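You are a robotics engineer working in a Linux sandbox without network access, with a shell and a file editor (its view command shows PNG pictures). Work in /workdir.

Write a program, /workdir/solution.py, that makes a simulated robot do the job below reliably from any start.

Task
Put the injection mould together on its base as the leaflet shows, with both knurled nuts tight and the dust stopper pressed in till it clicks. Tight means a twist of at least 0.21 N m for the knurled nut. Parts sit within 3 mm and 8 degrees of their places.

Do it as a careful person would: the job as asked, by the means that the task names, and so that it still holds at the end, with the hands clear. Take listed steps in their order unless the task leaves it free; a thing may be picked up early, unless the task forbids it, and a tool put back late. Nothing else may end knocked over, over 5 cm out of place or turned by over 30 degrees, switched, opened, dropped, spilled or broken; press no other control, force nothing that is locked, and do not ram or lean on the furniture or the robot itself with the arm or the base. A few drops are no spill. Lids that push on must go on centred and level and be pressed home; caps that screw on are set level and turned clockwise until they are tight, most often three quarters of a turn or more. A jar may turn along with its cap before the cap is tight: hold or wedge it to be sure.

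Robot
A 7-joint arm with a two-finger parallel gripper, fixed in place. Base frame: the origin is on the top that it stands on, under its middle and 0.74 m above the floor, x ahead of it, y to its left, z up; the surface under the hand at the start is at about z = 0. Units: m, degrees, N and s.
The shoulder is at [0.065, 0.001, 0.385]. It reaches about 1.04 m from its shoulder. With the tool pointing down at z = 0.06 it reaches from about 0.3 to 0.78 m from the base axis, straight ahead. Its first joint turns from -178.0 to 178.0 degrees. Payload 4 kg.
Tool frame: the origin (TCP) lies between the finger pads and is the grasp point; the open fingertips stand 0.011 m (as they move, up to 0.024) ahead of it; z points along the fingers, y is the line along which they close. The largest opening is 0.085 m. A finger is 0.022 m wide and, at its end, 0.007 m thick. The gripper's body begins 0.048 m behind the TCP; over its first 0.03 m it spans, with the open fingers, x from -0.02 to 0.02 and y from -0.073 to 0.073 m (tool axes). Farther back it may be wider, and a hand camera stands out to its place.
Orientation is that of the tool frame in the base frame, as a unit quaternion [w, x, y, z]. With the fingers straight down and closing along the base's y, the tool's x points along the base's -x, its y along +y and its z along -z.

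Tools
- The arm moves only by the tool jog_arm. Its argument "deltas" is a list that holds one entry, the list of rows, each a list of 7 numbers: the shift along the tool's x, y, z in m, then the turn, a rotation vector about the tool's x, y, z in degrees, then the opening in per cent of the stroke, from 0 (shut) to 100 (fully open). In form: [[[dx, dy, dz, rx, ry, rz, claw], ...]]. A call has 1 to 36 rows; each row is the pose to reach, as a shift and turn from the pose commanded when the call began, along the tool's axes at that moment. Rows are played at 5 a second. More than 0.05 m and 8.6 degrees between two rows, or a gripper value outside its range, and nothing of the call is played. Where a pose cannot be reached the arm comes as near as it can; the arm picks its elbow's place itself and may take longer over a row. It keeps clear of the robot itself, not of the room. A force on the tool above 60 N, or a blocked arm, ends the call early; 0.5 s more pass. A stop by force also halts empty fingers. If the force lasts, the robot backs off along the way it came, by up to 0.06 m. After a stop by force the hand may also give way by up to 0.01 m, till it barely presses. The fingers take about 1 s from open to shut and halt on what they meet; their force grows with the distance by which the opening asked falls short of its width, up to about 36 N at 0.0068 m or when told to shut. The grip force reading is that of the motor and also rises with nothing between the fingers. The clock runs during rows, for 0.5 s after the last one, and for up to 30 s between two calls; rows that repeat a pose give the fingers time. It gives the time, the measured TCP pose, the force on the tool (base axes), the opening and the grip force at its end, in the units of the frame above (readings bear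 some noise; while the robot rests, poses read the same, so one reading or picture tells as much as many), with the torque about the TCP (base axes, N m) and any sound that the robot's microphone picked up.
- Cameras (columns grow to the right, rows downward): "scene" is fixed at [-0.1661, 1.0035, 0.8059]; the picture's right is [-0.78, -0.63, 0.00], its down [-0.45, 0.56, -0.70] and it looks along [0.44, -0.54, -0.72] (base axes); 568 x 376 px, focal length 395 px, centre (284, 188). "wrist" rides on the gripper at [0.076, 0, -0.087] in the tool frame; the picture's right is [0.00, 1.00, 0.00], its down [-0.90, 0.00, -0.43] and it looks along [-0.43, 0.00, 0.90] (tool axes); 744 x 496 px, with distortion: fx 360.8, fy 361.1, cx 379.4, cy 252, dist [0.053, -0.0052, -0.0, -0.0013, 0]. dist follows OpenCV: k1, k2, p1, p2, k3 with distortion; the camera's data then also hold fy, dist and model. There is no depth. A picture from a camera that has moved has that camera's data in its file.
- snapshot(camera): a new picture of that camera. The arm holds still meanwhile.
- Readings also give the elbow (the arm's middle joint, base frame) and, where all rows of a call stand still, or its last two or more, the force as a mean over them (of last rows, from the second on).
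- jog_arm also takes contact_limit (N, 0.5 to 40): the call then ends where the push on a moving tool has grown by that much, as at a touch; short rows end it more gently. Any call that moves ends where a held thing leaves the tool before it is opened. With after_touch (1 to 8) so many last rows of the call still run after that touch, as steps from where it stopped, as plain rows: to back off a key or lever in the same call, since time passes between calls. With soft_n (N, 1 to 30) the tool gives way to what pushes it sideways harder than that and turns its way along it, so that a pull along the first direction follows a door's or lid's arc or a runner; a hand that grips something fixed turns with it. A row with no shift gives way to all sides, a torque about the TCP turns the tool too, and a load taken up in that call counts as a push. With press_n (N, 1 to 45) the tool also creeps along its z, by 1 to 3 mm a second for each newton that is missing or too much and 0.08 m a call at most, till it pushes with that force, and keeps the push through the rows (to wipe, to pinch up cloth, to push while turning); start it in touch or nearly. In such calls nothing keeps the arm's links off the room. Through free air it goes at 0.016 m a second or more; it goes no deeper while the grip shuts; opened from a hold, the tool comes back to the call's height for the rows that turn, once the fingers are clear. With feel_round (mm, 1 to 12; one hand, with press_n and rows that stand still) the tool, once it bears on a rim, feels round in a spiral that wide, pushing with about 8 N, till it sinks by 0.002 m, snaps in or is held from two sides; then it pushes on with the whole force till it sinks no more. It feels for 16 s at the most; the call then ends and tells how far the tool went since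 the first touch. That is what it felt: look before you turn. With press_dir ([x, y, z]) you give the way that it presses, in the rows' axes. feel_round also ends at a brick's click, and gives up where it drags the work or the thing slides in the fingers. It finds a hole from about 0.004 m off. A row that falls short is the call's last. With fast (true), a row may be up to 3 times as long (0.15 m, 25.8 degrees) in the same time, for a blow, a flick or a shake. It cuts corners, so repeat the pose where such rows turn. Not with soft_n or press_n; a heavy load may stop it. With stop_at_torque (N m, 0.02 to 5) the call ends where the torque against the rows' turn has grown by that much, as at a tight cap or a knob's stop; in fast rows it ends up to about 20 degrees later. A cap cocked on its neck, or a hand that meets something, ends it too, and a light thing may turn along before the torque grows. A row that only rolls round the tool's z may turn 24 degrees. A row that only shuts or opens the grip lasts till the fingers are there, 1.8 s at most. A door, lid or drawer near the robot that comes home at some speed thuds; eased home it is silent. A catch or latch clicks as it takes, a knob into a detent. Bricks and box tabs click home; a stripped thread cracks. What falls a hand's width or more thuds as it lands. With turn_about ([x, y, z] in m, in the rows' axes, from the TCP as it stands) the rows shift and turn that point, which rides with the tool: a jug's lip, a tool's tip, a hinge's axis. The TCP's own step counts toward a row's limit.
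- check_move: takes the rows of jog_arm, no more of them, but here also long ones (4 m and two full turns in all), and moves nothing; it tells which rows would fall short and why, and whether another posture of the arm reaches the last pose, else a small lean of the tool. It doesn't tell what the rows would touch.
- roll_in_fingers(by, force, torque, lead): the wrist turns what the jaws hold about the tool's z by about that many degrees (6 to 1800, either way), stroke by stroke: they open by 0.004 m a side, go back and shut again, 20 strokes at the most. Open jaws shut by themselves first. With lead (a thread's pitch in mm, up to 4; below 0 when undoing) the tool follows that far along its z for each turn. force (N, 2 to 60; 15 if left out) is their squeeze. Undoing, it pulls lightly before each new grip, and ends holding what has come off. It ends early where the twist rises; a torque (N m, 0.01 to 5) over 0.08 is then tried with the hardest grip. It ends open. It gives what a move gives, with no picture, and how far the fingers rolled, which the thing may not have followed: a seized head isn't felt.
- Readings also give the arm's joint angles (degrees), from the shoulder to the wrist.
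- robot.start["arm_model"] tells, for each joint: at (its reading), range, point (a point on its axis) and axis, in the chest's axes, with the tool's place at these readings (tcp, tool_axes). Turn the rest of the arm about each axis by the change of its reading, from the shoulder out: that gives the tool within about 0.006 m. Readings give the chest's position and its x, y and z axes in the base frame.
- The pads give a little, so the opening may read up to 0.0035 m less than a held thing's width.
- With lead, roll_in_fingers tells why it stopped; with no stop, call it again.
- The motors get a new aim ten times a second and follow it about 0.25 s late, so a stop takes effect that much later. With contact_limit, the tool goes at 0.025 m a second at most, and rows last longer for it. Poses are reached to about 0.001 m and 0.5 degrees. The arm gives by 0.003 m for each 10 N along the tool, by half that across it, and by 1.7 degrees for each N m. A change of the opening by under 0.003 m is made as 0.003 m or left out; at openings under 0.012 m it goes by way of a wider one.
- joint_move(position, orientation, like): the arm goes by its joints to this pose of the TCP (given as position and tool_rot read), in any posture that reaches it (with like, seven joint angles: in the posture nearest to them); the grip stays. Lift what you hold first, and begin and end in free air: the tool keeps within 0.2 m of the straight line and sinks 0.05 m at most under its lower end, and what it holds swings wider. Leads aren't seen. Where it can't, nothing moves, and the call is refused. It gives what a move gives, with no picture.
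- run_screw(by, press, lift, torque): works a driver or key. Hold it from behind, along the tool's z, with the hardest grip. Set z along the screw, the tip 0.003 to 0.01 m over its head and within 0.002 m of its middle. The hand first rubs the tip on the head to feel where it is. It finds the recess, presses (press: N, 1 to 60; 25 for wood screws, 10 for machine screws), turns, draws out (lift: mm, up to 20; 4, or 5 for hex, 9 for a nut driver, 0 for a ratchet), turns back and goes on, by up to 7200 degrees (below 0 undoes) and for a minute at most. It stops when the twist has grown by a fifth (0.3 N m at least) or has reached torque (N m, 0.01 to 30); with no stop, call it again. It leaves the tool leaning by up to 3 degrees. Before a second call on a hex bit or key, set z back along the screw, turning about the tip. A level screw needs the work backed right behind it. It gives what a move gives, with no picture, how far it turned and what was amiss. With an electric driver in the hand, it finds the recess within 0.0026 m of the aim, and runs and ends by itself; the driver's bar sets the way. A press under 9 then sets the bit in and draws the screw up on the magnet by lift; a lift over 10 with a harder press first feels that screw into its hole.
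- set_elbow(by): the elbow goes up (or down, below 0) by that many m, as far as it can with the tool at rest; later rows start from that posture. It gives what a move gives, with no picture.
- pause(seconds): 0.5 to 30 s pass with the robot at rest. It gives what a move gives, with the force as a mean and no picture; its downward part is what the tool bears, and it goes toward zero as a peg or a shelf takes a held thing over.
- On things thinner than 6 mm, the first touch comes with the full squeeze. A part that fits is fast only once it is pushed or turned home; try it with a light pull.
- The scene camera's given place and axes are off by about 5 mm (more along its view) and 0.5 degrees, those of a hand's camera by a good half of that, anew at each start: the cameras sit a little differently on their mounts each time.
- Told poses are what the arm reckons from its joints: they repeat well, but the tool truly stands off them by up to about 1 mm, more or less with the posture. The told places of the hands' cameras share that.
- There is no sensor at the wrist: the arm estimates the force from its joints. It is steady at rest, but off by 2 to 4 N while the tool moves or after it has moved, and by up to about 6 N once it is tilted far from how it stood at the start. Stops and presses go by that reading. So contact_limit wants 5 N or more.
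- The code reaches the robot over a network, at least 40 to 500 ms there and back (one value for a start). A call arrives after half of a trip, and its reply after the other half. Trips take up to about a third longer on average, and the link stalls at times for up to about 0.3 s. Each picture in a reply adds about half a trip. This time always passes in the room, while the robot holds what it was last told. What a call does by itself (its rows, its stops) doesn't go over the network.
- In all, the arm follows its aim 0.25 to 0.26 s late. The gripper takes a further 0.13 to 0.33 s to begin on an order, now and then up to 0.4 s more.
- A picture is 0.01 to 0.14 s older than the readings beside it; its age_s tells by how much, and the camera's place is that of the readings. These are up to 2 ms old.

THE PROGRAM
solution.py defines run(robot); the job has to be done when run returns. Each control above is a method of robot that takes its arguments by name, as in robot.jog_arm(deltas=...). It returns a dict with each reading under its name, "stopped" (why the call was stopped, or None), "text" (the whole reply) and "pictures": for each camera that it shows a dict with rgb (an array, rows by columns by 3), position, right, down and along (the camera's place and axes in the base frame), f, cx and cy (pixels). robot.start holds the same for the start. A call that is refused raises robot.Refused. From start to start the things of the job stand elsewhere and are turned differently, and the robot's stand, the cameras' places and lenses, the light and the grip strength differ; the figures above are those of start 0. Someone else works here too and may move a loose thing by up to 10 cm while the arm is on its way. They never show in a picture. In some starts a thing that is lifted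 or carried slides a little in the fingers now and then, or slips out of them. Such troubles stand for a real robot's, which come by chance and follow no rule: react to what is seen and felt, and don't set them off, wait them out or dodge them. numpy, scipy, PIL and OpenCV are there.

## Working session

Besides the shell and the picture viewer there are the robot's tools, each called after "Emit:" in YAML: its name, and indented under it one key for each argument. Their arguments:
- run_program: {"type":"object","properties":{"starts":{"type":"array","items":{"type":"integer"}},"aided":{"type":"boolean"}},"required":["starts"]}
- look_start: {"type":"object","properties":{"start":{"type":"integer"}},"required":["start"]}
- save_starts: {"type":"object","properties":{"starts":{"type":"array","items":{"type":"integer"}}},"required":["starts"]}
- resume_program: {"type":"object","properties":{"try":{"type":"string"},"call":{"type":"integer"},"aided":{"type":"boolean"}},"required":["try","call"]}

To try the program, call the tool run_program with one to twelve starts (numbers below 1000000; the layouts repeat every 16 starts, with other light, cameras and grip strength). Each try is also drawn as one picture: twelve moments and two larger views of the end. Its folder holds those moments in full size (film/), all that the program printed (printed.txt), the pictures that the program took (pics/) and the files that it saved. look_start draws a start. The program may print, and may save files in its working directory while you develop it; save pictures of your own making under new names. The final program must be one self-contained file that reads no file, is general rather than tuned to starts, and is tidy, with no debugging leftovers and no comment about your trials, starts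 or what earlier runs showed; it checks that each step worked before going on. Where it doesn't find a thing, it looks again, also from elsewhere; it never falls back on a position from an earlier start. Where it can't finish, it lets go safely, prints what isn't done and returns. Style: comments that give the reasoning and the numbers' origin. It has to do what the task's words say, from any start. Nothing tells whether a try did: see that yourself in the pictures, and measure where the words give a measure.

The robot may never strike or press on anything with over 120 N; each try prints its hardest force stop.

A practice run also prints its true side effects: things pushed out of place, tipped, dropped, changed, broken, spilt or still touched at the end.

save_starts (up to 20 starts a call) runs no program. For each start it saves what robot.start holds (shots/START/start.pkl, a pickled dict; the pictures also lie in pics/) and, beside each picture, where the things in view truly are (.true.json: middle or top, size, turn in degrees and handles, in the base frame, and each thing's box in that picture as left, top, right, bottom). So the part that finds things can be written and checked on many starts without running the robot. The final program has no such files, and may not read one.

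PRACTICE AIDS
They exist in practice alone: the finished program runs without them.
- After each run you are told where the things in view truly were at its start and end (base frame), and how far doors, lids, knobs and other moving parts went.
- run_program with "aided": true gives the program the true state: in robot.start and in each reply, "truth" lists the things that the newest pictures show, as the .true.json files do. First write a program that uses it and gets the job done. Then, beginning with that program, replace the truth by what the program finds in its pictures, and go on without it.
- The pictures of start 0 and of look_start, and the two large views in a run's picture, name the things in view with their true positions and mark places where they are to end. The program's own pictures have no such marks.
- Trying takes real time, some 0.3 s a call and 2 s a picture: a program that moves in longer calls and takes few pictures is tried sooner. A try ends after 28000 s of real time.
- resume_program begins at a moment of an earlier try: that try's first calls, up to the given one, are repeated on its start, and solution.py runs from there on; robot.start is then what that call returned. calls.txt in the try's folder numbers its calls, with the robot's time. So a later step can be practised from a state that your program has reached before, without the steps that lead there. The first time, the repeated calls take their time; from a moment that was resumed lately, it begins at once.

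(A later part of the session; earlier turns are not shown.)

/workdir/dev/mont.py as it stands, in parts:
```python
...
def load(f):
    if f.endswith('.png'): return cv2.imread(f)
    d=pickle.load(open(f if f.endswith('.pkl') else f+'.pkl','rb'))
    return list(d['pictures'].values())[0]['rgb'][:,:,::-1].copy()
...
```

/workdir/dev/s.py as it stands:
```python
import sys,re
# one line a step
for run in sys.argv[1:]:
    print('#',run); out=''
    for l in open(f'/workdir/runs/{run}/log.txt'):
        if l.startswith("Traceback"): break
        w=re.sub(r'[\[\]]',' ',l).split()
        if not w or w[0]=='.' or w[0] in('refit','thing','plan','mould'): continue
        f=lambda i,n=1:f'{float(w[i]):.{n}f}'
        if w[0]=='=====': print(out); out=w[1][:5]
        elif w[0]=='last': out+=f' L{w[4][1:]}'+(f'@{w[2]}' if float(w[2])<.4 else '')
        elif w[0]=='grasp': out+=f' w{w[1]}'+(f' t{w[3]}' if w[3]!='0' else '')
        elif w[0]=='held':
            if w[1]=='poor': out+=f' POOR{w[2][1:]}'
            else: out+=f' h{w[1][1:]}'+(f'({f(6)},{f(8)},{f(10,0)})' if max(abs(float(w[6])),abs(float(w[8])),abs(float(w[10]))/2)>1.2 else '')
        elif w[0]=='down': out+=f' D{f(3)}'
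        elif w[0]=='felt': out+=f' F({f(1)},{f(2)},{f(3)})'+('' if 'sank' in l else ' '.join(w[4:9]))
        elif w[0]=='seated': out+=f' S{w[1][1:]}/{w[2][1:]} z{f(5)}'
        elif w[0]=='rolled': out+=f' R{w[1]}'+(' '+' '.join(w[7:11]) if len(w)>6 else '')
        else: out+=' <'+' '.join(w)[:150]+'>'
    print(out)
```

```bash
cd /workdir && sed -n 1,260p src/j_job.py
```

```text
# ---------------------------------------------------------------------------------------------
# The job.
# ---------------------------------------------------------------------------------------------
HOME = 2.7  # a part is home within so much of its seat; the task allows 3
# A nut slips 3 mm over its stud and meets the thread 7 mm above its seat; the stopper meets its
# catch 2 mm above its own. Up to these heights they are in, but still loose.
ENTERED = {"nut": 8.7, "stopper": 3.2}


class Job:
    def __init__(self, robot):
        self.robot, self.arm, self.bench = robot, Arm(robot), Bench()
        self.held, self.grip = None, None  # the part in the fingers, and its pose in the tool's frame
        self.span = 0.0                    # the opening at which it is held
        self.fast = set()                  # the steps whose nut is tight or whose stopper has clicked
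        self.spreads = itertools.cycle((1.0, 1.25, 1.6))  # each new survey looks from other places

    # ----- moving about -----

    def room(self, pose):
        """The free space round the hand and what it holds, with the tool at this pose. A strip
        40 mm high over the table is kept free for what has not been seen."""
        movers = [hand_at(pose, self.arm.width)]
        if self.held:
            movers.append(Thing(self.held.kind, pose @ self.grip))
        return min(min(gap(mover, self.bench.but(self.held), 15), mover.lowest - 40) for mover in movers)

    def cross(self, goal):
        """Up as far as is needed to clear everything, across, and down to the goal."""
        arm = self.arm
        arm.raise_elbow()
        step = inv(arm.aim) @ goal
        if norm(step[:3, 3]) < 12 and norm(turn_of(step)) < 10 and not arm.tangled:
            poses = straight(arm.aim, goal)
        else:
            for height in np.arange(min(arm.aim[2, 3], goal[2, 3]), 480, 15):
                up, over = (shift(z=max(height - pose[2, 3], 0)) @ pose for pose in (arm.aim, goal))
                across = sweep(arm.stance_near(up), stance(over))
                if all(self.room(pose) > 12 for pose in [up, *across]):
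                    break
            poses = (straight(arm.aim, up) * int(height > arm.aim[2, 3]) + across
                     + straight(over, goal) * int(height > goal[2, 3]))
        poses = SLIP(self, poses)  # DEV
        arrived = arm.play(poses)
        self.check_hold()
        arm.raise_elbow()
        return arrived

    def travel(self, goal):
        if self.cross(goal) and not self.arm.tangled:
            return
        log('   untangle', self.arm.reply["joint angles"], self.arm.reply["stopped"], stance(goal))  # DEV
        self.cross(leaning(300, np.clip(stance(self.arm.aim)[1], -70, 70), 350, 35))
        if self.arm.tangled:
            self.arm.untangle()
            log('   joint move', self.arm.reply["joint angles"])  # DEV
            self.check_hold()
        if not self.cross(goal):
            raise Trouble("the arm did not get there")

    def move(self, pose, step=ROW_MM, **options):
        arrived = self.arm.go(pose, step, **options)
        self.check_hold()
        return arrived

    def carry(self, pose, step=ROW_MM, **options):
        """Moves the held part straight to a pose."""
        return self.move(pose @ inv(self.grip), step, **options)

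    def rise(self, by):
        if self.arm.pose[2, 3] < 280:
            self.move(shift(z=by) @ self.arm.pose, 10)

    def check_hold(self):
        if not self.held:
            return
        self.held.pose = self.arm.pose @ self.grip
        if self.arm.reply["stopped"]:
            self.arm.set_fingers(0)
        if self.arm.width < self.span - 3:
            part, self.held = self.held, None
            self.bench.forget(part)
            raise Trouble(f"the {part.kind} slipped from the fingers")

    # ----- looking -----

    def look_from(self, view):
        self.travel(view)
        return self.arm.look()

    def survey(self):
        """Two arcs of views over the part of the table that the scene camera faces."""
        scene = Picture(self.robot.start["pictures"]["scene"])
        x, y, _ = scene.on_level(scene.centre)[0] - SHOULDER
        bearing, spread = np.degrees(np.arctan2(y, x)), next(self.spreads)
        way = -1 if stance(self.arm.aim)[1] > bearing else 1
        return [leaning(reach, np.clip(bearing + way * spread * off, -100, 100), height, lean)
                for reach, height, lean, offs in ((280, 310, 10, (-70, -35, 0, 35, 70)),
                                                  (385, 340, 35, (56, 28, 0, -28, -56))) for off in offs]

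    def views_of(self, spot):
        """Tool poses that look at a spot from three sides."""
        bearing = np.degrees(np.arctan2(spot[1], spot[0] - SHOULDER[0]))
        for twist in (0, 110, -110):
            for swing in (0, -15, 15, -30, 30, -45):
                view = shift(*spot) @ turn(z=bearing) @ turn(y=swing) @ turn(z=twist) @ DOWN @ shift(z=-190)
                if reachable(view) and self.room(view) > 12:
                    yield view
                    break

    def take_stock(self):
        bench, scene = self.bench, Picture(self.robot.start["pictures"]["scene"])
        bench.set_leaflet(scene)
        bench.take_stock(scene, [self.look_from(view) for view in self.survey()])
        for _ in range(2):
            if not bench.known("base"):
                bench.take_in([self.look_from(view) for view in self.survey()], (0.5, 0.3))
        if not bench.known("base"):
            raise Trouble("the mould's base is not in sight")
        log_things(bench.things)  # DEV
        base = max(bench.known("base"), key=lambda thing: thing.merit)
        bench.mould = [base]
        views = [base.pose @ turn(z=yaw) @ shift(-20, 0, 190) @ DOWN for yaw in (0, 90, 180, 270)]
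        views = sorted(filter(reachable, views), key=lambda view: stance(view)[TWIST])
        bench.calibrate([self.look_from(view) for view in views])

    def search(self, seat):
        """Looks for a part where it went missing, on the rack and the mould, and then all over."""
        bench, kind, pictures = self.bench, seat.kind, []
        self.arm.set_fingers(STROKE)
        spots = [bench.last_seen.pop(kind)] if kind in bench.last_seen else []
        places = [rack.middle for rack in bench.known("rack") if kind == "pin"] + [seat.middle] * bool(spots)
        for spot in spots + [place for place in places if all(norm((place - spot)[:2]) > 50 for spot in spots)]:
            if lacking(kind, bench.things):
                pictures = [self.look_from(view) for view in self.views_of(spot * (1, 1, 0.4))]
                SEARCHED(self, seat, spot)  # DEV
                bench.update(pictures, None, (0.5, 0.4, 0.33), seat)
                bench.find_strays(kind, spot, pictures)
        if lacking(kind, bench.things):
            pictures += [self.look_from(view) for view in self.survey()]
            bench.take_in(pictures, (0.5, 0.4, 0.3), seat)
        log('   searched', [desc(thing) for thing in bench.loose(kind)])  # DEV
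        if not bench.loose(kind):
            raise Trouble(f"there is no {kind} in sight")

    def fit_held(self, picture):
        """Finds the part in the fingers. Between the flat pads it can only slide and swivel."""
        tool, others = self.arm.pose, self.bench.but(self.held)

        def fitted(grip, play):
            part = Thing(self.held.kind, tool @ grip)
            quality = fit([part], [picture], play, others, axes=tool[:3, :3])[0]
            # Any pose would fit in which the fingers hide nearly all of it.
            return quality * min(1, 1.3 * view_of(part, picture, others) / in_view), inv(tool) @ part.pose

        before, tip = self.grip, fingertip(self.span)
        in_view = min(view_of(Thing(self.held.kind, tool @ before), picture, others), 0.5) + 0.01
        quality, self.grip = fitted(before, (1.5, 0.5, 0.4, 0.3, 1.5, 0.5))
        if quality < 0.65:  # it may have slid too far for the fit to follow
            log('   held poor', round(quality, 2))  # DEV
            pinch, best = shift(z=tip - 5), quality + 0.03
            for x, z, swivel in itertools.product(range(-15, 16, 3), range(-3, 22, 3), range(-30, 31, 10)):
                found, grip = fitted(shift(x, 0, z) @ pinch @ turn(y=swivel) @ inv(pinch) @ before, (3, 0.5, 3, 0.3, 5, 0.5))
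                slide, points = inv(pinch) @ grip @ inv(before) @ pinch, apply(grip, self.held.shape.points)
                # Stray edges fit some pose or other, so a long slide needs better evidence.
                score = found - 0.01 * norm(slide[:3, 3]) - 0.003 * norm(turn_of(slide))
                if found > 0.55 and score > best and ((abs(points[:, 0]) < 11) & (points[:, 2] < tip - 2)).any():
                    best, quality, self.grip = score, found, grip
        self.held.pose, self.held.merit = tool @ self.grip, quality
        log('   held', round(quality, 2), self.grip[:3, 3], 'moved', self.grip[:3, 3] - before[:3, 3], turn_of(self.grip @ inv(before)))  # DEV
        show(picture, [self.held], self.bench.things)  # DEV

    # ----- taking a part -----

    def approach(self, seat):
        """Goes over the next part, and plans anew till a close look has changed nothing."""
        self.arm.set_fingers(STROKE)
        part = place = None
        for _ in range(6):
            if not self.bench.loose(seat.kind):
                break
            seen = part
            part, plan = self.bench.plan(seat, self.arm.pose[:3, 3])
            hover = plan.pick @ plan.tool @ shift(z=-HOVER) if plan else next(self.views_of(part.middle), None)
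            log(' plan', desc(part), plan and (stance(plan.pick @ plan.tool), plan.width, plan.opening))  # DEV
            if hover is None or (part is seen and norm(part.middle - place) < 4):
                return part, plan
            picture, place = self.look_from(hover), part.middle
            self.bench.update([picture])
            show(picture, [part], self.bench.things)  # DEV
        raise Trouble(f"the {seat.kind} is not where it seemed to be")

    def nudge(self, part, seat):
        """Pushes a part to where the fingers can get round it."""
        poses = plan_nudge(part, seat, self.bench.things, self.bench.is_table)
        if not poses:
            self.bench.missed.append(part.middle)
            self.bench.forget(part)
            raise Trouble(f"there is no way to take hold of the {part.kind}")
        start, end = poses
        picture = self.look_from(start @ shift(z=-HOVER))
        there = self.bench.refit(part, picture)
        self.bench.forget(part)
        self.arm.set_fingers(0)
        if there and self.move(start, 4, contact_limit=10):
            self.move(end, 4, contact_limit=18)
            self.move(shift(*(start - end)[:3, 3] / 10) @ self.arm.pose)
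        log('   nudged', self.arm.pose[:3, 3] - end[:3, 3])  # DEV
        self.move(self.arm.pose @ shift(z=-HOVER), 10)

    def pick(self, part, plan):
        arm = self.arm
        target = plan.pick @ plan.tool
        hover = target @ shift(z=-HOVER)

        def back_off(reason):
            arm.set_fingers(plan.opening)
            arm.go(hover)
            self.bench.forget(part)
            raise Trouble(reason)

        self.travel(hover)
        arm.set_fingers(plan.opening)
        if not (arm.go(target @ shift(z=-6), 5, contact_limit=10) and arm.go(target, 2, contact_limit=10)):
            if norm((arm.pose - target)[:3, 3]) > 2.5 or hand_at(arm.pose, arm.width).lowest > 3.5:
                back_off(f"something is in the way to the {part.kind}")
            arm.go(shift(z=0.7) @ arm.pose)  # it was only the table
        # A last look: it may have been moved meanwhile.
        picture, before = arm.look(), part.pose
        if not self.bench.refit(part, picture):
            back_off(f"the {part.kind} is no longer there")
        log('   last look', round(view_of(part, picture, self.bench.things), 2), 0, round(part.merit, 2))  # DEV
        arm.set_fingers(0)
        log('   grasp', round(arm.width, 1), 'tilt', round(angle(target[:3, 2], -UP)))  # DEV
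        if not plan.width - 4.5 < arm.width < max(plan.width + 2.5, plan.opening - 10):
            self.bench.missed.append(part.middle)
            back_off(f"the fingers missed the {part.kind}")
        self.held, self.span, self.grip = part, arm.width, inv(arm.pose) @ part.pose
        if arm.width < plan.width + 1.5:  # the fingers have centred the part and turned it square with them
            slide = inv(arm.pose) @ part.pose @ inv(before) @ plan.pick @ plan.tool
            self.grip = shift(slide[0, 3], 0, slide[2, 3]) @ inv(plan.tool)
        self.move(shift(z=20) @ arm.aim, 5)
        self.move(shift(z=30) @ arm.aim)
        self.fit_held(arm.look())

    # ----- putting it down -----

    def stand(self, goals, steepest):
        """Of the goals, that to which the held part is best brought, and the opening to let go."""
        poses = [pose for goal in goals for pose in alike(self.held.kind, goal)]
        best = best_stand(stands(poses, inv(self.grip), self.span, steepest, 2.5), self.span, self.bench.but(self.held))
        return best and best[1:]

    def height_over(self, goal):
        return (self.arm.pose @ self.grip)[2, 3] - goal[2, 3]

    def release(self, opening):
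        arm = self.arm
```

```bash
cd /workdir && sed -n 261,500p src/j_job.py; cat dev/hooks.py; cat dev/build.py
```

```text
        arm.go(arm.pose)  # takes the load off, so that the hand does not jump as it lets go
        self.held.pose, self.held = arm.pose @ self.grip, None
        arm.set_fingers(opening)
        arm.go(arm.aim @ shift(z=-20), 7)
        arm.go(arm.aim @ shift(z=20 - HOVER))
        arm.set_fingers(STROKE)

    def set_down(self, seat=None):
        """Stands or lays the held part on a bare place on the table."""
        part, bench = self.held, self.bench
        for goals in itertools.chain(bench.stages(part, seat), bench.stages(part, None)):
            if stand := self.stand(goals, STEEPEST + 5):
                break
        else:
            return self.let_lie()
        goal, opening = stand
        picture = self.look_from(shift(z=30) @ goal @ inv(self.grip))
        self.fit_held(picture)
        bench.update([picture], part)
        if gap(Thing(part.kind, goal), bench.but(part)) < 15:
            raise Trouble(f"the place for the {part.kind} is taken")
        if not self.stand([goal], STEEPEST + 10):  # it has slid meanwhile
            return self.let_lie()
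        self.carry(shift(z=12) @ goal, 5, contact_limit=10)
        self.carry(shift(z=-6) @ goal, 2, contact_limit=7)
        log('   set down', round(self.height_over(goal), 1), desc(part))  # DEV
        sure = part.merit > 0.4 and abs(self.height_over(goal)) < 4
        self.release(opening)
        part.pose = shift(z=-part.lowest) @ part.pose
        if not sure:
            bench.forget(part)

    def let_lie(self):
        """Lowers the held part onto a bare place just as it hangs, to be looked for afresh."""
        part, arm = self.held, self.arm
        spots = self.bench.free_spots(part)
        if spots:
            self.travel(upright_over(spots[0], 90, self.span))
        arm.go(shift(z=2 - hand_at(arm.pose, self.span).lowest) @ arm.pose, 3, contact_limit=7)
        log('   let lie', arm.pose[:3, 3])  # DEV
        self.release(self.span + 12)
        self.bench.forget(part)

    def lower(self, goal, reach):
        """Lowers the held part onto its seat, to within reach of it; false if it sticks."""
        part = self.held
        # It hovers as low as it can with room to shift sideways.
        lift = next((lift + 3 for lift in range(120, 12, -3)
                     if gap(Thing(part.kind, shift(z=lift) @ goal), self.bench.mould) < 7), 15)
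        self.travel(shift(z=lift + 15) @ goal @ inv(self.grip))
        for height in (lift, lift - 3):
            picture = self.arm.look()
            self.fit_held(picture)
            if part.merit < 0.4 or not self.stand([goal], steepest_for(part.kind) + 10):
                return False
            seat = self.bench.mould_shift(picture) @ goal
            show(picture, [joined(self.bench.mould)], [part])  # DEV
            self.carry(shift(z=height) @ seat, 5)
        SLIP(self, None)  # DEV
        for depth in (3, 15):  # the second only if it has met nothing yet
            self.carry(shift(z=-depth) @ seat, 2.5, contact_limit=10)
            if self.height_over(goal) > -2:
                break
        log('   down', (self.arm.pose @ self.grip)[:3, 3] - seat[:3, 3], bool(self.arm.reply["stopped"]))  # DEV
        # The holes leave 0.4 mm of play, about what the camera can tell: a rim is left by feel.
        before = np.inf
        while reach < self.height_over(goal) < before - 1.5 and norm((part.pose - seat)[:2, 3]) < 5:
            before = self.height_over(goal)
            self.arm.press(12, feel_round=3)
            self.check_hold()
            log('   felt', (self.arm.pose @ self.grip)[:3, 3] - seat[:3, 3], str(self.arm.reply["stopped"])[18:70])  # DEV
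        if before < np.inf:  # it may have given way in the fingers instead of sinking in
            self.fit_held(self.arm.look())
        if (-14 < self.height_over(goal) < max(reach, 4.5) and norm((part.pose - seat)[:2, 3]) < 5
                and angle(part.pose[:3, 2], seat[:3, 2]) < 10):
            return True
        self.move(shift(z=lift + 5 - self.height_over(goal)) @ self.arm.pose, 4)
        return False

    def start_nut(self, goal):
        """Turns the nut clockwise under a light push, and tries by a pull if the thread has taken."""
        arm = self.arm
        axis = shift(*self.held.middle)
        turned = np.clip(arm.reply["joint angles"][6] + 130, 30, 120)  # well short of the joint's end
        arm.press(8, [axis @ turn(z=-part) @ inv(axis) @ arm.aim for part in np.linspace(0, turned, 20)])
        self.check_hold()
        before = self.height_over(goal)
        self.move(shift(z=9) @ arm.pose, 1, contact_limit=6)
        log('   started', round(before, 1), round(self.height_over(goal), 1))  # DEV
        return self.height_over(goal) < before + 3

    def fit_in(self, seat):
        """Brings the held part onto its seat; false if that does not work out with this grip."""
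        part = self.held
        for _ in range(3):
            stand = self.stand([seat.pose], steepest_for(part.kind) + 6)
            if not stand or part.merit < 0.4:  # no way in, or no telling how it sits in the fingers
                break
            goal, opening = stand
            if self.lower(goal, ENTERED.get(part.kind, HOME)) and (part.kind != "nut" or self.start_nut(goal)):
                self.release(opening)
                self.inspect(part, seat)
                return True
        return False

    def inspect(self, part, seat):
        """Believes a part to be on its seat only if a picture shows it there."""
        self.bench.forget(part)
        picture = self.arm.look()
        moved = self.bench.mould_shift(picture)
        part.pose = moved @ shift(z=max(part.pose[2, 3] - seat.pose[2, 3], 0)) @ seat.pose
        if judge(part, [picture], self.bench.things, IN_HOLE) > 0.45:
            self.bench.things.append(part)
            del self.bench.last_seen[part.kind]
        self.bench.check_pins([picture])
        show(picture, [part], self.bench.things)  # DEV
        part.pose = inv(moved) @ part.pose
        log('   seated', round(part.merit, 2), round(view_of(part, picture, self.bench.things), 2), (inv(seat.pose) @ part.pose)[:3, 3])  # DEV

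    # ----- making it fast -----

    def tighten(self, nut, seat):
        """Runs a nut down its M6 thread, and twists it well over the 0.21 N m that are asked."""
        arm = self.arm
        lowest = upright_over(seat.pose[:3, 3], 5, 30)
        tool = shift(z=nut.pose[2, 3] - seat.pose[2, 3]) @ lowest
        self.travel(shift(z=40) @ tool)
        arm.set_fingers(42)
        if not arm.go(tool, 4, contact_limit=10):
            raise Trouble("something is in the way to the nut")
        for _ in range(6):  # a call makes two to three turns, and seven are needed
            if arm.pose[2, 3] < lowest[2, 3]:  # the tool follows the thread even if the nut lags
                arm.go(shift(z=lowest[2, 3] + 1 - arm.pose[2, 3]) @ arm.pose)
            stop = arm.roll(1800, 0.25)
            log('   rolled', round(arm.pose[2, 3] - lowest[2, 3], 1), arm.reply["text"].split('fingers rolled')[1].replace('\n', ' '))  # DEV
            if stop:
                break
        if "twist" in stop:
            # A margin for the reading's error. Weak fingers slip here, which does no harm.
            arm.roll(30, 0.35)
            log('   rolled', round(arm.pose[2, 3] - lowest[2, 3], 1), arm.reply["text"].split('fingers rolled')[1].replace('\n', ' '))  # DEV
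            nut.pose = seat.pose
        arm.go(shift(z=HOVER) @ arm.aim, 10)
        return "twist" in stop

    def press_home(self, stopper, seat):
        """Presses the stopper with the shut fingertips, with the 45 N that a push fit takes at most."""
        arm = self.arm
        tool = upright_over(seat.pose[:3, 3], stopper.shape.high[2], 0)
        self.travel(shift(z=40) @ tool)
        arm.set_fingers(0)
        arm.go(shift(z=10) @ tool, 10)
        arm.go(shift(z=-2) @ tool, 2, contact_limit=8)
        clicked = bool(arm.reply.get("heard"))
        arm.press(45, [arm.aim] * 20)
        clicked |= bool(arm.reply.get("heard"))
        log('   pressed', clicked, round(arm.pose[2, 3] - tool[2, 3], 1), arm.reply["ft_force"])  # DEV
        arm.go(shift(z=HOVER + 15) @ arm.pose, 5)
        stopper.pose = seat.pose
        return clicked

    # ----- the steps -----

    def on_seat(self, seat, reach):
        for part in self.bench.loose(seat.kind):
            off = part.middle - seat.middle
            if norm(off[:2]) < 2.5 and abs(off[2]) < reach and abs(wrap(part.lean, 180)) < 5:
                return part
        return None

    def advance(self, step):
        """Does the next thing that a step needs."""
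        bench, kind, seat = self.bench, step[0], self.bench.seat(step)
        if self.held:
            if self.held.kind != kind or not self.fit_in(seat):
                self.set_down(self.held.kind == kind and seat)
        elif (part := self.on_seat(seat, HOME)) and (kind not in ENTERED or step in self.fast):
            part.pose = seat.pose
            bench.mould.append(part)
        elif kind in ENTERED and (part := self.on_seat(seat, ENTERED[kind] + 1)):
            if self.tighten(part, seat) if kind == "nut" else self.press_home(part, seat):
                self.fast.add(step)
            self.arm.set_fingers(STROKE)
            self.inspect(part, seat)
        elif not bench.loose(kind) or (kind in bench.last_seen and lacking(kind, bench.things)):
            self.search(seat)
        else:
            part, plan = self.approach(seat)
            if plan:
                self.pick(part, plan)
            else:
                self.nudge(part, seat)

    def run(self):
        if not self.bench.mould:
            self.take_stock()
        effort = collections.Counter()
        while steps := self.bench.steps_left():
            step = steps[0]
            if not effort[step]: save_state(self); log('=====', *step)  # DEV
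            effort[step] += 1
            if effort[step] > 50:  # three moves do a step when all goes well
                raise Trouble(f"the {step[0]} could not be put in")
            try:
                self.advance(step)
            except (Trouble, self.robot.Refused) as trouble:
                print(f"Trying again: {trouble}.")
                log('!! trouble', trouble, self.arm.pose[:3, 3], self.arm.reply["time"])  # DEV
                effort[step] += 3
                self.arm.go(shift(z=60 * (self.arm.pose[2, 3] < 250)) @ self.arm.pose, 10)

    def stand_back(self):
        """Puts down what may still be held, and takes the hand clear."""
        for put_down in (self.set_down, self.let_lie):
            if self.held:
                with contextlib.suppress(Trouble):
                    put_down()
        self.rise(80)


def run(robot):
    job = Job(robot)
    load_state(job)  # DEV
    try:
        job.run()
        print("The mould is together, both nuts are tight and the stopper has clicked in.")
    except (Trouble, robot.Refused) as trouble:
        print(f"Stopped: {trouble}. Not done: {', '.join(kind for kind, _ in job.bench.steps_left())}.")
    job.stand_back()
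import pickle, time as _time, traceback as _tb
np.set_printoptions(precision=2,suppress=True,linewidth=220)
_LOG=open('log.txt','w'); _N=[0,0]
def log(*a): print(*a,file=_LOG,flush=True)
def DBG(*a): pass
def desc(t): return f"{t.kind:8s} {t.middle[0]:6.1f} {t.middle[1]:6.1f} {t.middle[2]:5.1f} yaw {yaw_of(t.pose):4.0f} tilt {t.lean:3.0f} m {t.merit:.2f}"
def log_things(T):
    for t in T: log('  thing',desc(t))
_STD=('time','position','tool_rot','ft_force','wrist_torque','width','grasp_force','joint angles','elbow','chest position','chest axes','mean force',"joints allow a turn about the tool's z of")
def log_reply(arm):
    r=arm.reply; extra=[l for l in r['text'].split('\n') if l.split(':')[0] not in _STD]
    log(f"      . t {r['time']:.1f} p {arm.pose[:3,3].round(1)} F {r['ft_force']} T {r.get('wrist_torque')} w {arm.width:.1f} g {r['grasp_force']} q {np.round(r['joint angles']).astype(int)}",'|'.join(extra))
def keep_picture(arm,data):
    _N[0]+=1; d=dict(data); d['rgb']=cv2.imencode('.png',np.asarray(data['rgb']))[1] if 0 else None
    pickle.dump((d,arm.pose,arm.width,arm.mount.error,arm.mount.table),open(f'p{_N[0]:03d}.pkl','wb')); log('      . picture',_N[0])
def show(p,things,others=()):
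    _N[1]+=1
    pickle.dump((_N[0],[(t.kind,t.pose,t.shape.solids,t.shape.marks) for t in things],[(t.kind,t.pose) for t in others if t not in things],p.mount.error),open(f'v{_N[1]:03d}.pkl','wb')); log('      . view',_N[1])
def save_state(job):
    b=job.bench; T=b.things
    pickle.dump(([(t.kind,t.pose,t.merit) for t in T],[T.index(t) for t in b.mould],{},job.arm.mount.error,job.arm.mount.table,job.arm.reply['time'],[(p.told,p.focal,p.centre,p.lens,p.tool,np.packbits(p.coloured('table')[::4,::4])) for p in b.pictures]),open(f'state{len(b.mould)-1:02d}.pkl','wb'))
def load_state(job,state=None):
    if state or STATE:
        b=job.bench
        L,m,r,job.arm.mount.error,job.arm.mount.table,_,*PP=pickle.loads(state or STATE)
        b.things=[Thing(k,p) for k,p,_ in L]
        for t,l in zip(b.things,L): t.merit=l[2]
        b.mould=[b.things[i] for i in m]
        for told,f,c,lens,tool,m in (PP[0] if PP else []):
            p=Picture(dict(rgb=np.zeros((496,744,3)),position=told[:3,3]/1000,right=told[:3,0],down=told[:3,1],along=told[:3,2],f=f[0],fy=f[1],cx=c[0],cy=c[1],dist=lens),job.arm.mount,tool)
            p.masks['table']=np.unpackbits(m)[:124*186].reshape(124,186).repeat(4,0).repeat(4,1)>0; b.pictures.append(p)
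def SLIP(job,poses): return poses
def SEARCHED(job,seat,spot):
    b=job.bench; log('   search',seat.kind,spot.round(),'pictures to',_N[0],[(t['centre'],t['yaw'],t['tilt']) for t in _TRUTH if seat.kind in t['name'].split()[-2:] and ('plate' in t['name'])==(seat.kind in PLATES)])
    pickle.dump(([(t.kind,t.pose,t.merit) for t in b.things],len(b.mould),[b.things.index(t) for t in b.mould],seat.kind,seat.pose,spot,_N[0],list(_TRUTH)),open(f'search{_N[0]:03d}.pkl','wb'))
_TRUTH=[]
import os,glob,sys,re,pickle
src=''.join(open(f).read() for f in sorted(glob.glob('/workdir/src/[a-z]_*.py')))
if sys.argv[1:]==['final']:
    src=''.join(l for l in src.splitlines(True) if not l.rstrip().endswith('# DEV'))
else:
    st=None
    if sys.argv[1:]:
        st=open(f'/workdir/runs/{sys.argv[1]}/state{int(sys.argv[2]):02d}.pkl','rb').read(); t=pickle.loads(st)[5]
        print('time',t); print(''.join(l for l in open(f'/workdir/runs/{sys.argv[1]}/calls.txt') if any(abs(float(x)-t)<1.0 for x in re.findall(r'\d+\.\d+',l)[:1]))[:900])
    src+='\n'+open('/workdir/dev/hooks.py').read()+f'\nSTATE={st!r}\n'
    if os.environ.get('EXP'): src+=open(os.environ['EXP']).read()
    src+='''
_run=run
def run(robot):
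    try: _run(robot)
    except BaseException: log(_tb.format_exc()); print(_tb.format_exc()[-400:])
'''
open('/workdir/solution.py','w').write(src)
```

```bash
cd /workdir && python dev/s.py 024_start28 024_start29 024_start31 | cut -c1-1500; ls runs/024_start28 | grep -v '^[pv][0-9]' | head -30
```

```text
# 024_start28
 <hole pin 330.0 -234.4 48.2 yaw -134 tilt 0 m 0.57> <hole pin 357.8 -205.8 47.8 yaw -134 tilt 0 m 0.55> <hole pin 301.9 -263.0 48.0 yaw -134 tilt 0 m 0.54> <hole pin 385.8 -176.9 47.8 yaw -134 tilt 0 m 0.54> <calibrated 0.87 0.82 0.77 0.82 0.9 0.6>
space L.68 w56.0 t15 h.85 h.84 h.83 D0.1 S.73/.93 z-0.1
space L.77 w56.0 t8 h.7 h.85 h.84 D-0.2 S.74/.94 z-1.1
eject L.89 w56.0 h.9 h.88 h.88 D0.5 S.85/.75 z0.0
pin L.66 w6.0 POOR.6 h.6 h.73 h.7 D-0.1 S.58/.57 z0.1
pin L.73 w6.0 t8 h.8 h.73 h.74 D-0.0 S.71/.57 z-0.1
pin L.62 w6.0 POOR.65 h.65 h.66 h.67 D0.1 S.65/.57 z0.0
pin L.67 w6.0 h.77 h.78 h.77 D0.5 S.72/.57 z-0.3
retai L.84 w56.0 h.83 h.79 h.81 D0.1 S.82/.52 z-0.3
sprin L.69 w16.0 t8 h.71 h.73 h.7 D0.3 S.83/.85 z1.0
sprin L.73 w16.0 h.75 h.73 h.74 D0.4 S.82/.5 z0.8
core L.75 w56.0 h.73 h.71 h.71 D0.6 S.86/.97 z0.5
inser L.65 w20.9 t7 h.71 h.69 h.69 D9.4 F(-0.8,-0.3,-0.8) h.7 S.09/.7 z0.0 <search insert 309. -22. 91. pictures to 88> <hole insert 310.3 -22.2 91.9 yaw 45 tilt 0 m 0.77> <searched 'insert 175.6 -368.9 9.8 yaw 45 tilt 0 m 0.71', 'insert 310.3 -22.2 91.9 yaw 45 tilt 0 m 0.77'>
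inser L.63 w34.9 h.68 POOR.62 h.62 POOR.63 h.63 D9.8 F(-0.7,0.4,-0.6) h.66 S.77/.71 z-0.2
cavit L.89 w56.0 h.89 h.89 h.89 D0.3 S.85/.98 z0.3
nut <nudged -2.81 -1.23 0.31> <search nut 396. -249. 8. pictures to 106> <searched 'nut 197.6 -242.7 8.0 yaw -0 tilt 0 m 0.80', 'nut 421.9 -234.1 7.9 yaw -0 tilt 0 m 0.78'> <nudged -2.3 -2.24 -0.97> <search nut 422. -234. 8. pictures to 111> <searched 'nut 197.5 -242.6 8.0 yaw -0 tilt 0 m 0.80', 'nut 436.3 -207.9 7.8 yaw -0 tilt 0 m 0.76'> <nudged -2.8 -1.37 -0.07> <search nut 436. -208. 8. pictures to 116> <searched 'nut 197.7 -242.7 8.0 yaw -0 tilt 0 m 0.80', 'nut 462.9 -192.6 8.0 yaw -0 tilt 0 m 0.79'> <nudged -1.68 -3.02 -0.2> <search nut 463. -193. 8. pictures to 121> <searched 'nut 197.7 -242.8 8.0 yaw -0 tilt 0 m 0.81', 'nut 478.1 -166.4 7.9 yaw 0 tilt 0 m 0.80'> <nudged -1.58 -1.6 -0.19> <search nut 478. -166. 8. pictures to 126> <searched 'nut 197.5 -242.5 8.0 yaw 0 tilt 0 m 0.80', 'nut 504.2 -150.6 7.9 yaw 0 tilt 0 m 0.77'> <nudged -1.7 -3.37 0.23> <search nut 504. -151. 8. pictures to 131> <searched 'nut 197.5 -242.5 8.0 yaw 0 tilt 0 m 0.80', 'nut 518.2 -124.5 8.0 yaw -0 tilt 0 m 0.79'> <nudged -2.53 -1.55 0.03> <search nut 518. -124. 8. pictures to 136> <searched 'nut 197.5 -242.5 8.0 yaw 0 tilt 0 m 0.80', 'nut 544.6 -109.4 7.9 yaw -0 tilt 0 m 0.80'> <nudged -2.07 -2.98 -0.3> <search nut 545. -110. 8. pictures to 141> <searched 'nut 197.5 -242.5 8.0 yaw 0 tilt 0 m 0.80', 'nut 559.7 -83.8 8.0 yaw -0 tilt 0 m 0.78'> <nudged -3.09 -2.16 -0.76> <search nut 560. -84. 8. pictures to 146> <searched 'nut 197.5 -242.5 8.0 yaw 0 tilt 0 m 0.80', 'nut 585.7 -69.0 7.9 yaw -0 t
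# 024_start29
 <calibrated 0.84 0.82 0.81 0.83 0.6 0.71>
space L.8 w56.0 h.85 h.73 h.75 D0.1 S.75/.93 z-0.4
space L.75 w56.0 h.78 h.68 h.73 D-0.0 S.58/.94 z-0.2
eject L.83 w56.0 h.88 POOR.24 h.79(-0.3,4.5,-0) h.79 D0.3 S.82/.77 z0.2
pin <search pin 646. 390. 12. pictures to 35> <stray pin 619.8 505.7 31.3 yaw -6 tilt 91 m 0.56 False> <searched 'pin 619.8 505.7 31.3 yaw -6 tilt 91 m 0.56'> <gone insert 749.3 413.2 20.3 yaw -140 tilt 91 m 0.23> <ends 0.53 0.55> <ends 0.2 0.2> <gone pin 552.1 334.7 6.5 yaw -118 tilt 96 m 0.20> <ends 0.57 0.57> L.69 w14.8 h.72 h.74 <set down -0.2 spring 399.3 339.3 14.4 yaw 45 tilt 0 m 0.74> <search pin 552. 335. 7. pictures to 54> <ends 0.53 0.53> <hole pin 356.1 223.9 65.1 yaw 0 tilt 0 m 0.56> <stray pin 620.2 506.0 31.5 yaw 173 tilt 88 m 0.53 True> <search pin 646. 389. 12. pictures to 57> <ends 0.55 0.55> <ends 0.56 0.54> <stray pin 625.2 518.8 54.2 yaw 177 tilt 86 m 0.54 False> <searched 'pin 356.1 223.9 65.1 yaw 0 tilt 0 m 0.56', 'pin 622.0 505.8 31.4 yaw -180 tilt 92 m 0.56', 'pin 447.9 386.5 38.0 yaw 0 tilt 0 m 0.40', 'pin >
pin <gone pin 447.3 387.5 38.0 yaw 0 tilt 0 m 0.24> <ends 0.57 0.59> <ends 0.49 0.0> L.38 w6.0 POOR.26 h.26(2.1,-0.0,2) POOR.37 h.37 <set down -5.9 pin 176.2 434.6 32.1 yaw 75 tilt 0 m 0.37> <search pin 176. 435. 38. pictures to 66> <hole pin 356.1 246.1 65.4 yaw 0 tilt 0 m 0.47> <stray pin 624.2 521.9 54.1 yaw 176 tilt 86 m 0.49 True> <searched 'pin 622.7 505.5 31.4 yaw 179 tilt 92 m 0.57', 'pin 356.1 246.1 65.4 yaw 0 tilt 0 m 0.47', 'pin 624.2 521.9 54.1 yaw 176 tilt 86 m 0.49'>
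pin <ends 0.57 0.59> <!! trouble there is no way to take hold of the pin 587.5 489.1 238.9 700.8> <search pin 624. 522. 54. pictures to 70> <ends 0.57 0.58> <ends 0.54 0.56> <ends 0.57 0.56> <stray pin 539.4 510.3 42.6 yaw -12 tilt 99 m 0.47 False> <searched 'pin 622.4 505.3 31.4 yaw 179 tilt 93 m 0.57', 'pin 539.4 510.3 42.6 yaw -12 tilt 99 m 0.47'> <ends 0.39 0.21> <ends 0.43 0.38> <ends 0.38 0.31> L.38 w0.0 t45 <!! trouble the fingers missed the pin 580.9 443.1 116.2 823.2> <search pin 539. 511. 43. pictures to 75> <ends 0.54 0.54> <ends 0.56 0.56> <ends 0.6 0.6> <searched 'pin 620.3 505.4 31.5 yaw 179 tilt 93 m 0.60', 'pin 604.1 328.2 4.8 yaw 108 tilt 95 m 0.57'> <ends 0.04 0.04> <gone pin 604.5 329.1 5.6 yaw 109 tilt 94 m 0.04> <gone pin 613.6 359.0 38.0 yaw 0 tilt 1 m 0.07> <ends 0.6 0.55> <!! trouble there is no way to take hold of the pin 583.7 472.8 214.7 910.5> <search pin 618. 506. 32. pictures to 81> <stray pin 624.3 505.3 31.6 yaw -178 tilt 90 m 0.56 False> <stray pin 621.3 515.4 59.9 yaw -10 tilt 84 m 0.44 False> <searched 'pin 624.3 505.3 31.6 yaw -178 tilt 90 m 0.56', 'pin 621.3 515.4 59.9 yaw -10 tilt 84 m 0.44'> <ends 0.58 0.58> <ends 0.5 0.5> <ends 0.57 0.58> <ends 0.51 0.51> <!! trouble there is no way to take hold of the pin 585.1 482.2 243.9 1053.0> <search pin 620. 515. 60. pictures to 86> <ends 0.56 0.57> <ends 0.54 0.53> <ends 0.57 0.57> <stray pin 530.2 515.7 72.4 yaw 180 tilt 145 m 0.44 False> <searched 'pin 622.3 505.5 31.4 yaw 175 tilt 91 m 0.57',
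# 024_start31
 <hole pin 588.0 -129.6 48.5 yaw -45 tilt 0 m 0.68> <hole pin 616.8 -157.6 48.4 yaw -45 tilt 0 m 0.65> <hole pin 559.9 -101.4 48.4 yaw -45 tilt 0 m 0.60> <hole pin 645.0 -186.1 48.6 yaw -45 tilt 0 m 0.57> <calibrated 0.84 0.85 0.79 0.74 0.86 0.35>
space L.8 w55.9 t22 h.8 h.7 h.77 D99.7 F(-3.5,-4.0,19.6) h.67 h.78 h.8 D100.3 F(-3.8,-3.9,19.6) h.68 h.84 h.84 D100.5 F(-3.1,-4.0,19.9) h.67 h.84 <set down -0.3 spacer 497.4 -366.0 25.7 yaw -30 tilt 0 m 0.84> L.81 w55.9 h.65 h.77 h.74 D99.9 F(-4.5,-3.1,19.9) POOR.52 h.52 h.74 h.67 D99.7 F(-3.4,-0.8,89.3) F(-3.6,-3.5,9.1) POOR.53 h.53 h.82 h.76 D99.3 F(-4.5,0.3,88.7) F(-4.0,-4.0,8.4) POOR.62 h.62 h.73 <set down -0.6 spacer 497.3 -367.2 25.4 yaw -30 tilt 0 m 0.73> L.73 w55.9 h.73 h.79 h.73 D99.5 F(-4.4,-2.6,19.2) POOR.48 h.48 h.72 h.74 D99.2 F(-3.4,-3.2,19.1) F(-3.8,-3.3,-1.8) POOR.46 h.46 h.65 POOR.64 h.68 D99.9 F(-2.9,-0.2,89.4) F(-3.8,-3.6,9.2) POOR.55 h.55 h.75 <set down -0.0 spacer 497.1 -366.3 25.7 yaw -30 tilt 0 m 0.75> L.79 w55.9 h.78 h.79 h.79 D99.7 F(-3.4,-3.5,19.3) F(-3.2,-2.9,-2.0) POOR.45 h.45 S.38/.94 z-0.1 <search spacer 481. -219. 44. pictures to 62> <hole spacer 485.1 -216.9 46.2 yaw 137 tilt 0 m 0.42> <searched 'spacer 324.0 185.2 25.9 yaw -0 tilt 0 m 0.73', 'spacer 485.1 -216.9 46.2 yaw 137 tilt 0 m 0.42'>
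space L.71 w55.9 h.73 h.83 h.83 D0.0 S.76/.9 z-0.1
eject L.83 w55.9 h.83 h.86 h.86 D50.9 F(-0.6,-0.6,46.0) F(0.8,1.0,44.9) h.78 <!! trouble the ejector slipped from the fingers 434.5 -167.6 175.3 656.5> <search ejector 435. -168. 160. pictures to 77> <hole ejector 434.4 -167.7 70.6 yaw 139 tilt 1 m 0.51> <searched 'ejector 434.4 -167.7 70.6 yaw 139 tilt 1 m 0.51'> L.86 w55.9 t7 h.85 h.83 h.84 D50.6 F(-0.9,-0.6,45.7) F(-1.6,-2.6,-0.9) h.74 S.29/.79 z-0.7 <search ejector 432. -171. 25. pictures to 87> <hole ejector 432.9 -170.5 26.0 yaw 136 tilt 0 m 0.55> <searched 'ejector 432.9 -170.5 26.0 yaw 136 tilt 0 m 0.55'>
pin L.58 w6.0 h.66 h.68 h.7 D6.3 F(-3.1,-1.4,0.1) POOR.54 h.7(1.5,-1.5,1) S.27/.85 z1.3 <search pin 453. -176. 66. pictures to 97> <stray pin 454.0 -176.6 64.2 yaw 0 tilt 0 m 0.68 False> <searched 'pin 587.5 -129.5 48.5 yaw -45 tilt 0 m 0.62', 'pin 615.9 -157.9 48.4 yaw -45 tilt 0 m 0.63', 'pin 644.2 -185.9 48.6 yaw -45 tilt 0 m 0.51', > L.63 w6.0 h.66 h.69 h.68 D6.5 F(-3.1,-1.2,0.1) POOR.56 h.72(1.7,-2.1,1) S.29/.85 z2.3 <search pin 454. -176. 66. pictures to 107> <stray pin 454.4 -175.5 64.2 yaw -0 tilt 1 m 0.67 False> <searched 'pin 587.5 -129.7 48.5 yaw -45 tilt 0 m 0.56', 'pin 616.2 -157.7 48.4 yaw -45 tilt 0 m 0.54', 'pin 644.5 -185.7 48.6 yaw -45 tilt 0 m 0.53', >
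pin L.64 w6.0 POOR.62 h.62 h.75 h.74 D6.4 F(-2.9,-2.2,0.4) POOR.55 h.71(0.7,-2.4,-2) <toppled pin 456.6 -174.2 63.3 yaw 137 tilt 0 m 0.24> S.34/.85 z3.3 <search pin 456. -174. 64. pictures to 117> <stray pin 454.3 -176.3 64.2 yaw -0 tilt 1 m 0.66 False> <stray pin 435.8 -192.1 68.0 yaw -180 tilt 176 m 0.47 False> <searched 'pin 616.3 -157.9 48.4 yaw -45 tilt 0 m 0.58', 'pin 644.6 -185.9 48.6 yaw -45 tilt 0 m 0.55', 'pin 454.3 -176.3 64.2 yaw -0 tilt 1 m 0.66', '> <ends 0.56 0.53> L.67 w6.0 t1 h.76 h.73 h.68 D6.0 F(-2.4,-2.0,-0.4) POOR.55 h.71(0.6,-2.7,-1) S.77/.85 z3.3 <ends 0.56 0.53> L.64 w6.0 h.7 h.68 h.69 D9.4 F(0.0,-2.5,2.9) F(2.0,-1.3,1.7) h.69(-4.1,-0.1,-3) S.7/.85 z3.5 <ends 0.58 0.58> L.62 w6.0 h.72 h.68 h.67 D9.3 F(0.3,-3.2,2.8) F(1.4,-1.7,1.8) h.7(-2.6,-0.1,-1) S.28/.85 z1.4 <search pin 456. -177. 66. pictures to 141> <ends 0.6 0.55> <ends 0.39 0.39> <ends 0.46 0.47> <hole pin 455.2 -175.7 66.8 yaw 137 tilt 1 m 0.53> <stray pin 439.1 -192.3 64.6 yaw 0 tilt 0 m 0.67 False> <searched 'pin 616.3 -157.8 48.4 yaw -45 tilt 0 m 0.55', 'pin 644.4 -185.8 48.6 yaw -45 tilt 0 m 0.56', 'pin 455.2 -175.7 66.8 yaw 137 tilt 1 m 0.53', > L.64 w6.0 POOR.62 h.62 POOR.64 h.64 POOR.64 h.64 D8.5 F(2.9,2.9,8.1) h.68 POOR.63 h.63 h.66 D7.7 F(-3.0,-3.2,1.6) h.66 S.29/.85 z1.0 <search pin 453. -177. 66. pictures to 154> <stray pin 453.7 -176.5 64.2 yaw -0 tilt 1 m 0.66 False> <searched 'pin 616.3 -157.5 48.4 yaw -45 tilt 0 m 0.57', 'pin 644.4 -185.5 48.6 yaw -45 tilt 0 m 0.53', 'pin 438.0 
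calls.txt
film.png
log.txt
printed.txt
search088.pkl
search106.pkl
search111.pkl
search116.pkl
search121.pkl
search126.pkl
search131.pkl
search136.pkl
search141.pkl
search146.pkl
search151.pkl
search156.pkl
search161.pkl
search166.pkl
search171.pkl
search176.pkl
search181.pkl
search186.pkl
search191.pkl
search196.pkl
search201.pkl
search206.pkl
search211.pkl
search216.pkl
search221.pkl
search226.pkl
```

```bash
cd /workdir && grep -v '^      \.' runs/024_start31/log.txt | head -60 | cut -c1-160; python - <<'E'
import json,glob
for s in (31,29,28):
    for f in glob.glob(f'/workdir/shots/{s}/pics/*scene*.true.json'):
        d=json.load(open(f))
        T=d if isinstance(d,list) else d.get('things',d)
        print(s)
        for t in T: print('  ',t['name'],t.get('centre'),t.get('yaw'))
E
ls runs/024_start31 | grep -v '^[pv][0-9]' | grep -v search; ls shots/31 shots/31/pics
```

```text
   hole pin       588.0 -129.6  48.5 yaw  -45 tilt   0 m 0.68
   hole pin       616.8 -157.6  48.4 yaw  -45 tilt   0 m 0.65
   hole pin       559.9 -101.4  48.4 yaw  -45 tilt   0 m 0.60
   hole pin       645.0 -186.1  48.6 yaw  -45 tilt   0 m 0.57
  thing stand       0.5   43.0 450.0 yaw    0 tilt   0 m 0.00
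  thing cavity    237.8  236.6   9.1 yaw   63 tilt   0 m 0.82
  thing ejector   359.9   31.9   6.0 yaw  137 tilt   0 m 0.90
  thing rack      637.9 -178.8  12.4 yaw  -45 tilt   0 m 0.77
  thing leaflet   637.3  148.5 130.5 yaw  -43 tilt  59 m 0.00
  thing prop      705.6  220.9   2.2 yaw  -43 tilt   0 m 0.00
  thing retainer  452.4   93.5   4.9 yaw  127 tilt   0 m 0.79
  thing spacer    324.0  185.2  25.9 yaw   -0 tilt   0 m 0.73
  thing nut       435.9  -35.5   8.1 yaw   -0 tilt   0 m 0.81
  thing stopper   641.3  -97.7   9.7 yaw    0 tilt   0 m 0.68
  thing spring    299.4 -164.8  14.6 yaw    0 tilt   0 m 0.77
  thing core      264.2  -87.9   9.9 yaw   42 tilt   0 m 0.73
  thing spacer    149.0 -179.6  25.9 yaw   -3 tilt   0 m 0.65
  thing nut       584.7 -497.0   8.0 yaw    0 tilt   0 m 0.74
  thing ring      799.6 -334.4   6.1 yaw   -0 tilt   0 m 0.86
  thing insert    771.3 -181.3  10.1 yaw    5 tilt   0 m 0.72
  thing insert    644.4 -346.7  10.0 yaw    5 tilt   0 m 0.71
  thing spring    623.1 -289.9  14.6 yaw    0 tilt   0 m 0.78
  thing pin       588.0 -129.6  48.5 yaw  -45 tilt   0 m 0.68
  thing pin       616.8 -157.6  48.4 yaw  -45 tilt   0 m 0.65
  thing pin       559.9 -101.4  48.4 yaw  -45 tilt   0 m 0.60
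  thing pin       645.0 -186.1  48.6 yaw  -45 tilt   0 m 0.57
  thing bush      424.6 -262.3  11.7 yaw -139 tilt  67 m 0.51
  thing base      434.9 -168.2  60.5 yaw  138 tilt   0 m 0.40
calibrated [0.84 0.85 0.79 0.74 0.86 0.35]
===== spacer (-70, 0, 20)
 plan spacer    149.0 -179.6  25.9 yaw   -3 tilt   0 m 0.65 (array([283.54, -41.48, 344.92,  -4.  ,  41.06,  14.69,  -3.48]), 56, 68)
   refit spacer    148.7 -179.6  25.9 yaw   -3 tilt   0 m 0.73 moved [-0.36 -0.04  0.01]
 plan spacer    148.7 -179.6  25.9 yaw   -3 tilt   0 m 0.73 (array([282.91, -41.51, 345.02,  -4.  ,  41.64,  14.58,  -3.91]), 56, 68)
   refit spacer    148.9 -179.3  25.9 yaw   -3 tilt   0 m 0.80 moved [ 0.21  0.31 -0.05]
   last look 1.0 0 0.8
   grasp 55.9 tilt 22
   held 0.8 [17.85  0.23 57.07] moved [-0.11  0.23  0.38] [-0.03 -0.14  0.08]
   held 0.7 [17.53  0.68 57.19] moved [-0.32  0.45  0.12] [-0.01 -0.46  0.06]
   mould 0.16 [ 0.24 -0.23  0.02] [-0.   -0.    0.06]
   held 0.77 [17.89  0.36 57.26] moved [ 0.36 -0.33  0.08] [-0.02  0.03 -0.03]
   mould 0.19 [-0.07 -0.33  0.  ] [-0.    0.    0.07]
   down [ 0.2   0.36 99.7 ] False
   felt [-3.48 -3.96 19.61] 
   held 0.67 [17.16  0.3  57.34] moved [-0.73 -0.06  0.08] [-0.03 -0.8   0.07]
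   held 0.78 [17.2   0.43 57.34] moved [0.04 0.13 0.  ] [-0.03 -0.02  0.06]
   mould 0.18 [ 0.11 -0.09  0.02] [0.   0.   0.09]
   held 0.8 [16.6   0.57 57.2 ] moved [-0.59  0.14 -0.14] [-0.01  0.01 -0.  ]
   mould 0.2 [ 0.07  0.25 -0.03] [ 0.    0.   -0.01]
   down [  0.33  -0.53 100.27] False
   felt [-3.82 -3.91 19.61] 
   held 0.68 [16.24  0.38 57.38] moved [-0.37 -0.19  0.18] [ 0.02 -0.77 -0.1 ]
   held 0.84 [16.48  0.45 57.24] moved [ 0.24  0.06 -0.14] [-0.01  0.05 -0.07]
   mould 0.16 [ 0.39 -0.    0.02] [0.01 0.   0.01]
   held 0.84 [16.27  0.42 57.23] moved [-0.2  -0.03 -0.01] [ 0.   -0.12 -0.08]
   mould 0.22 [-0.    0.27 -0.03] [0.01 0.   0.05]
   down [  0.38  -0.03 100.49] False
   felt [-3.14 -3.99 19.91] 
   held 0.67 [15.51  0.36 57.56] moved [-0.77 -0.06  0.32] [ 0.   -1.34  0.01]
   held 0.84 [15.43  0.38 57.84] moved [-0.08  0.02  0.29] [-0.03  0.27  0.11]
   set down -0.3 spacer    497.4 -366.0  25.7 yaw  -30 tilt   0 m 0.84
31
   ejector plate [0.359, 0.032, 0.006] 137.0
   retainer plate [0.452, 0.094, 0.005] -53.0
   core plate [0.264, -0.088, 0.01] -138.0
   cavity plate [0.237, 0.237, 0.009] -117.0
   ejector pin [0.559, -0.101, 0.048] -45.0
   ejector pin [0.588, -0.129, 0.048] -45.0
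   ejector pin [0.616, -0.158, 0.048] -45.0
   ejector pin [0.644, -0.186, 0.048] -45.0
   spacer block [0.324, 0.185, 0.026] 0.0
   return spring [0.622, -0.29, 0.015] -165.0
   core insert [0.644, -0.347, 0.01] -175.0
   spacer block [0.149, -0.179, 0.026] 177.0
   return spring [0.299, -0.165, 0.015] -36.0
   core insert [0.77, -0.181, 0.01] -176.0
   sprue bush [0.424, -0.262, 0.011] 114.0
   locating ring [0.799, -0.335, 0.006] -134.0
29
   ejector plate [0.285, 0.348, 0.006] 145.0
   retainer plate [0.353, 0.114, 0.005] -5.0
   core plate [0.188, 0.206, 0.01] -175.0
   cavity plate [-0.041, 0.404, 0.009] 160.0
   ejector pin [0.466, 0.39, 0.048] 0.0
   ejector pin [0.506, 0.39, 0.048] 0.0
   ejector pin [0.546, 0.39, 0.048] 0.0
   ejector pin [0.586, 0.39, 0.048] 0.0
   spacer block [0.116, 0.302, 0.026] 3.0
   return spring [0.631, 0.33, 0.015] 49.0
   core insert [0.757, 0.411, 0.01] -69.0
   spacer block [0.177, 0.42, 0.026] 144.0
   return spring [0.611, 0.453, 0.015] 161.0
   core insert [0.548, 0.289, 0.01] 68.0
   sprue bush [0.379, 0.443, 0.017] 135.0
   locating ring [0.56, 0.111, 0.006] -151.0
28
   ejector plate [0.617, 0.338, 0.006] -163.0
   retainer plate [0.498, -0.063, 0.005] -118.0
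   core plate [0.31, 0.184, 0.01] -116.0
   cavity plate [0.504, 0.111, 0.009] -147.0
   ejector pin [0.385, -0.177, 0.048] -134.0
   ejector pin [0.358, -0.206, 0.048] -134.0
   ejector pin [0.33, -0.235, 0.048] -134.0
   ejector pin [0.302, -0.263, 0.048] -134.0
   spacer block [0.765, 0.233, 0.026] -1.0
   return spring [0.331, -0.144, 0.015] 109.0
   core insert [0.176, -0.369, 0.01] -135.0
   spacer block [0.67, 0.141, 0.026] -60.0
   return spring [0.076, -0.375, 0.015] -179.0
   core insert [0.248, -0.15, 0.01] -5.0
   sprue bush [0.391, -0.086, 0.017] 123.0
   locating ring [0.088, -0.286, 0.006] -127.0
calls.txt
film.png
log.txt
printed.txt
solution.py
state00.pkl
state01.pkl
state02.pkl
state03.pkl
state04.pkl
shots/31:
pics
start.pkl

shots/31/pics:
000_scene.json
000_scene.png
000_scene.true.json
000_wrist.json
000_wrist.png
000_wrist.true.json
```

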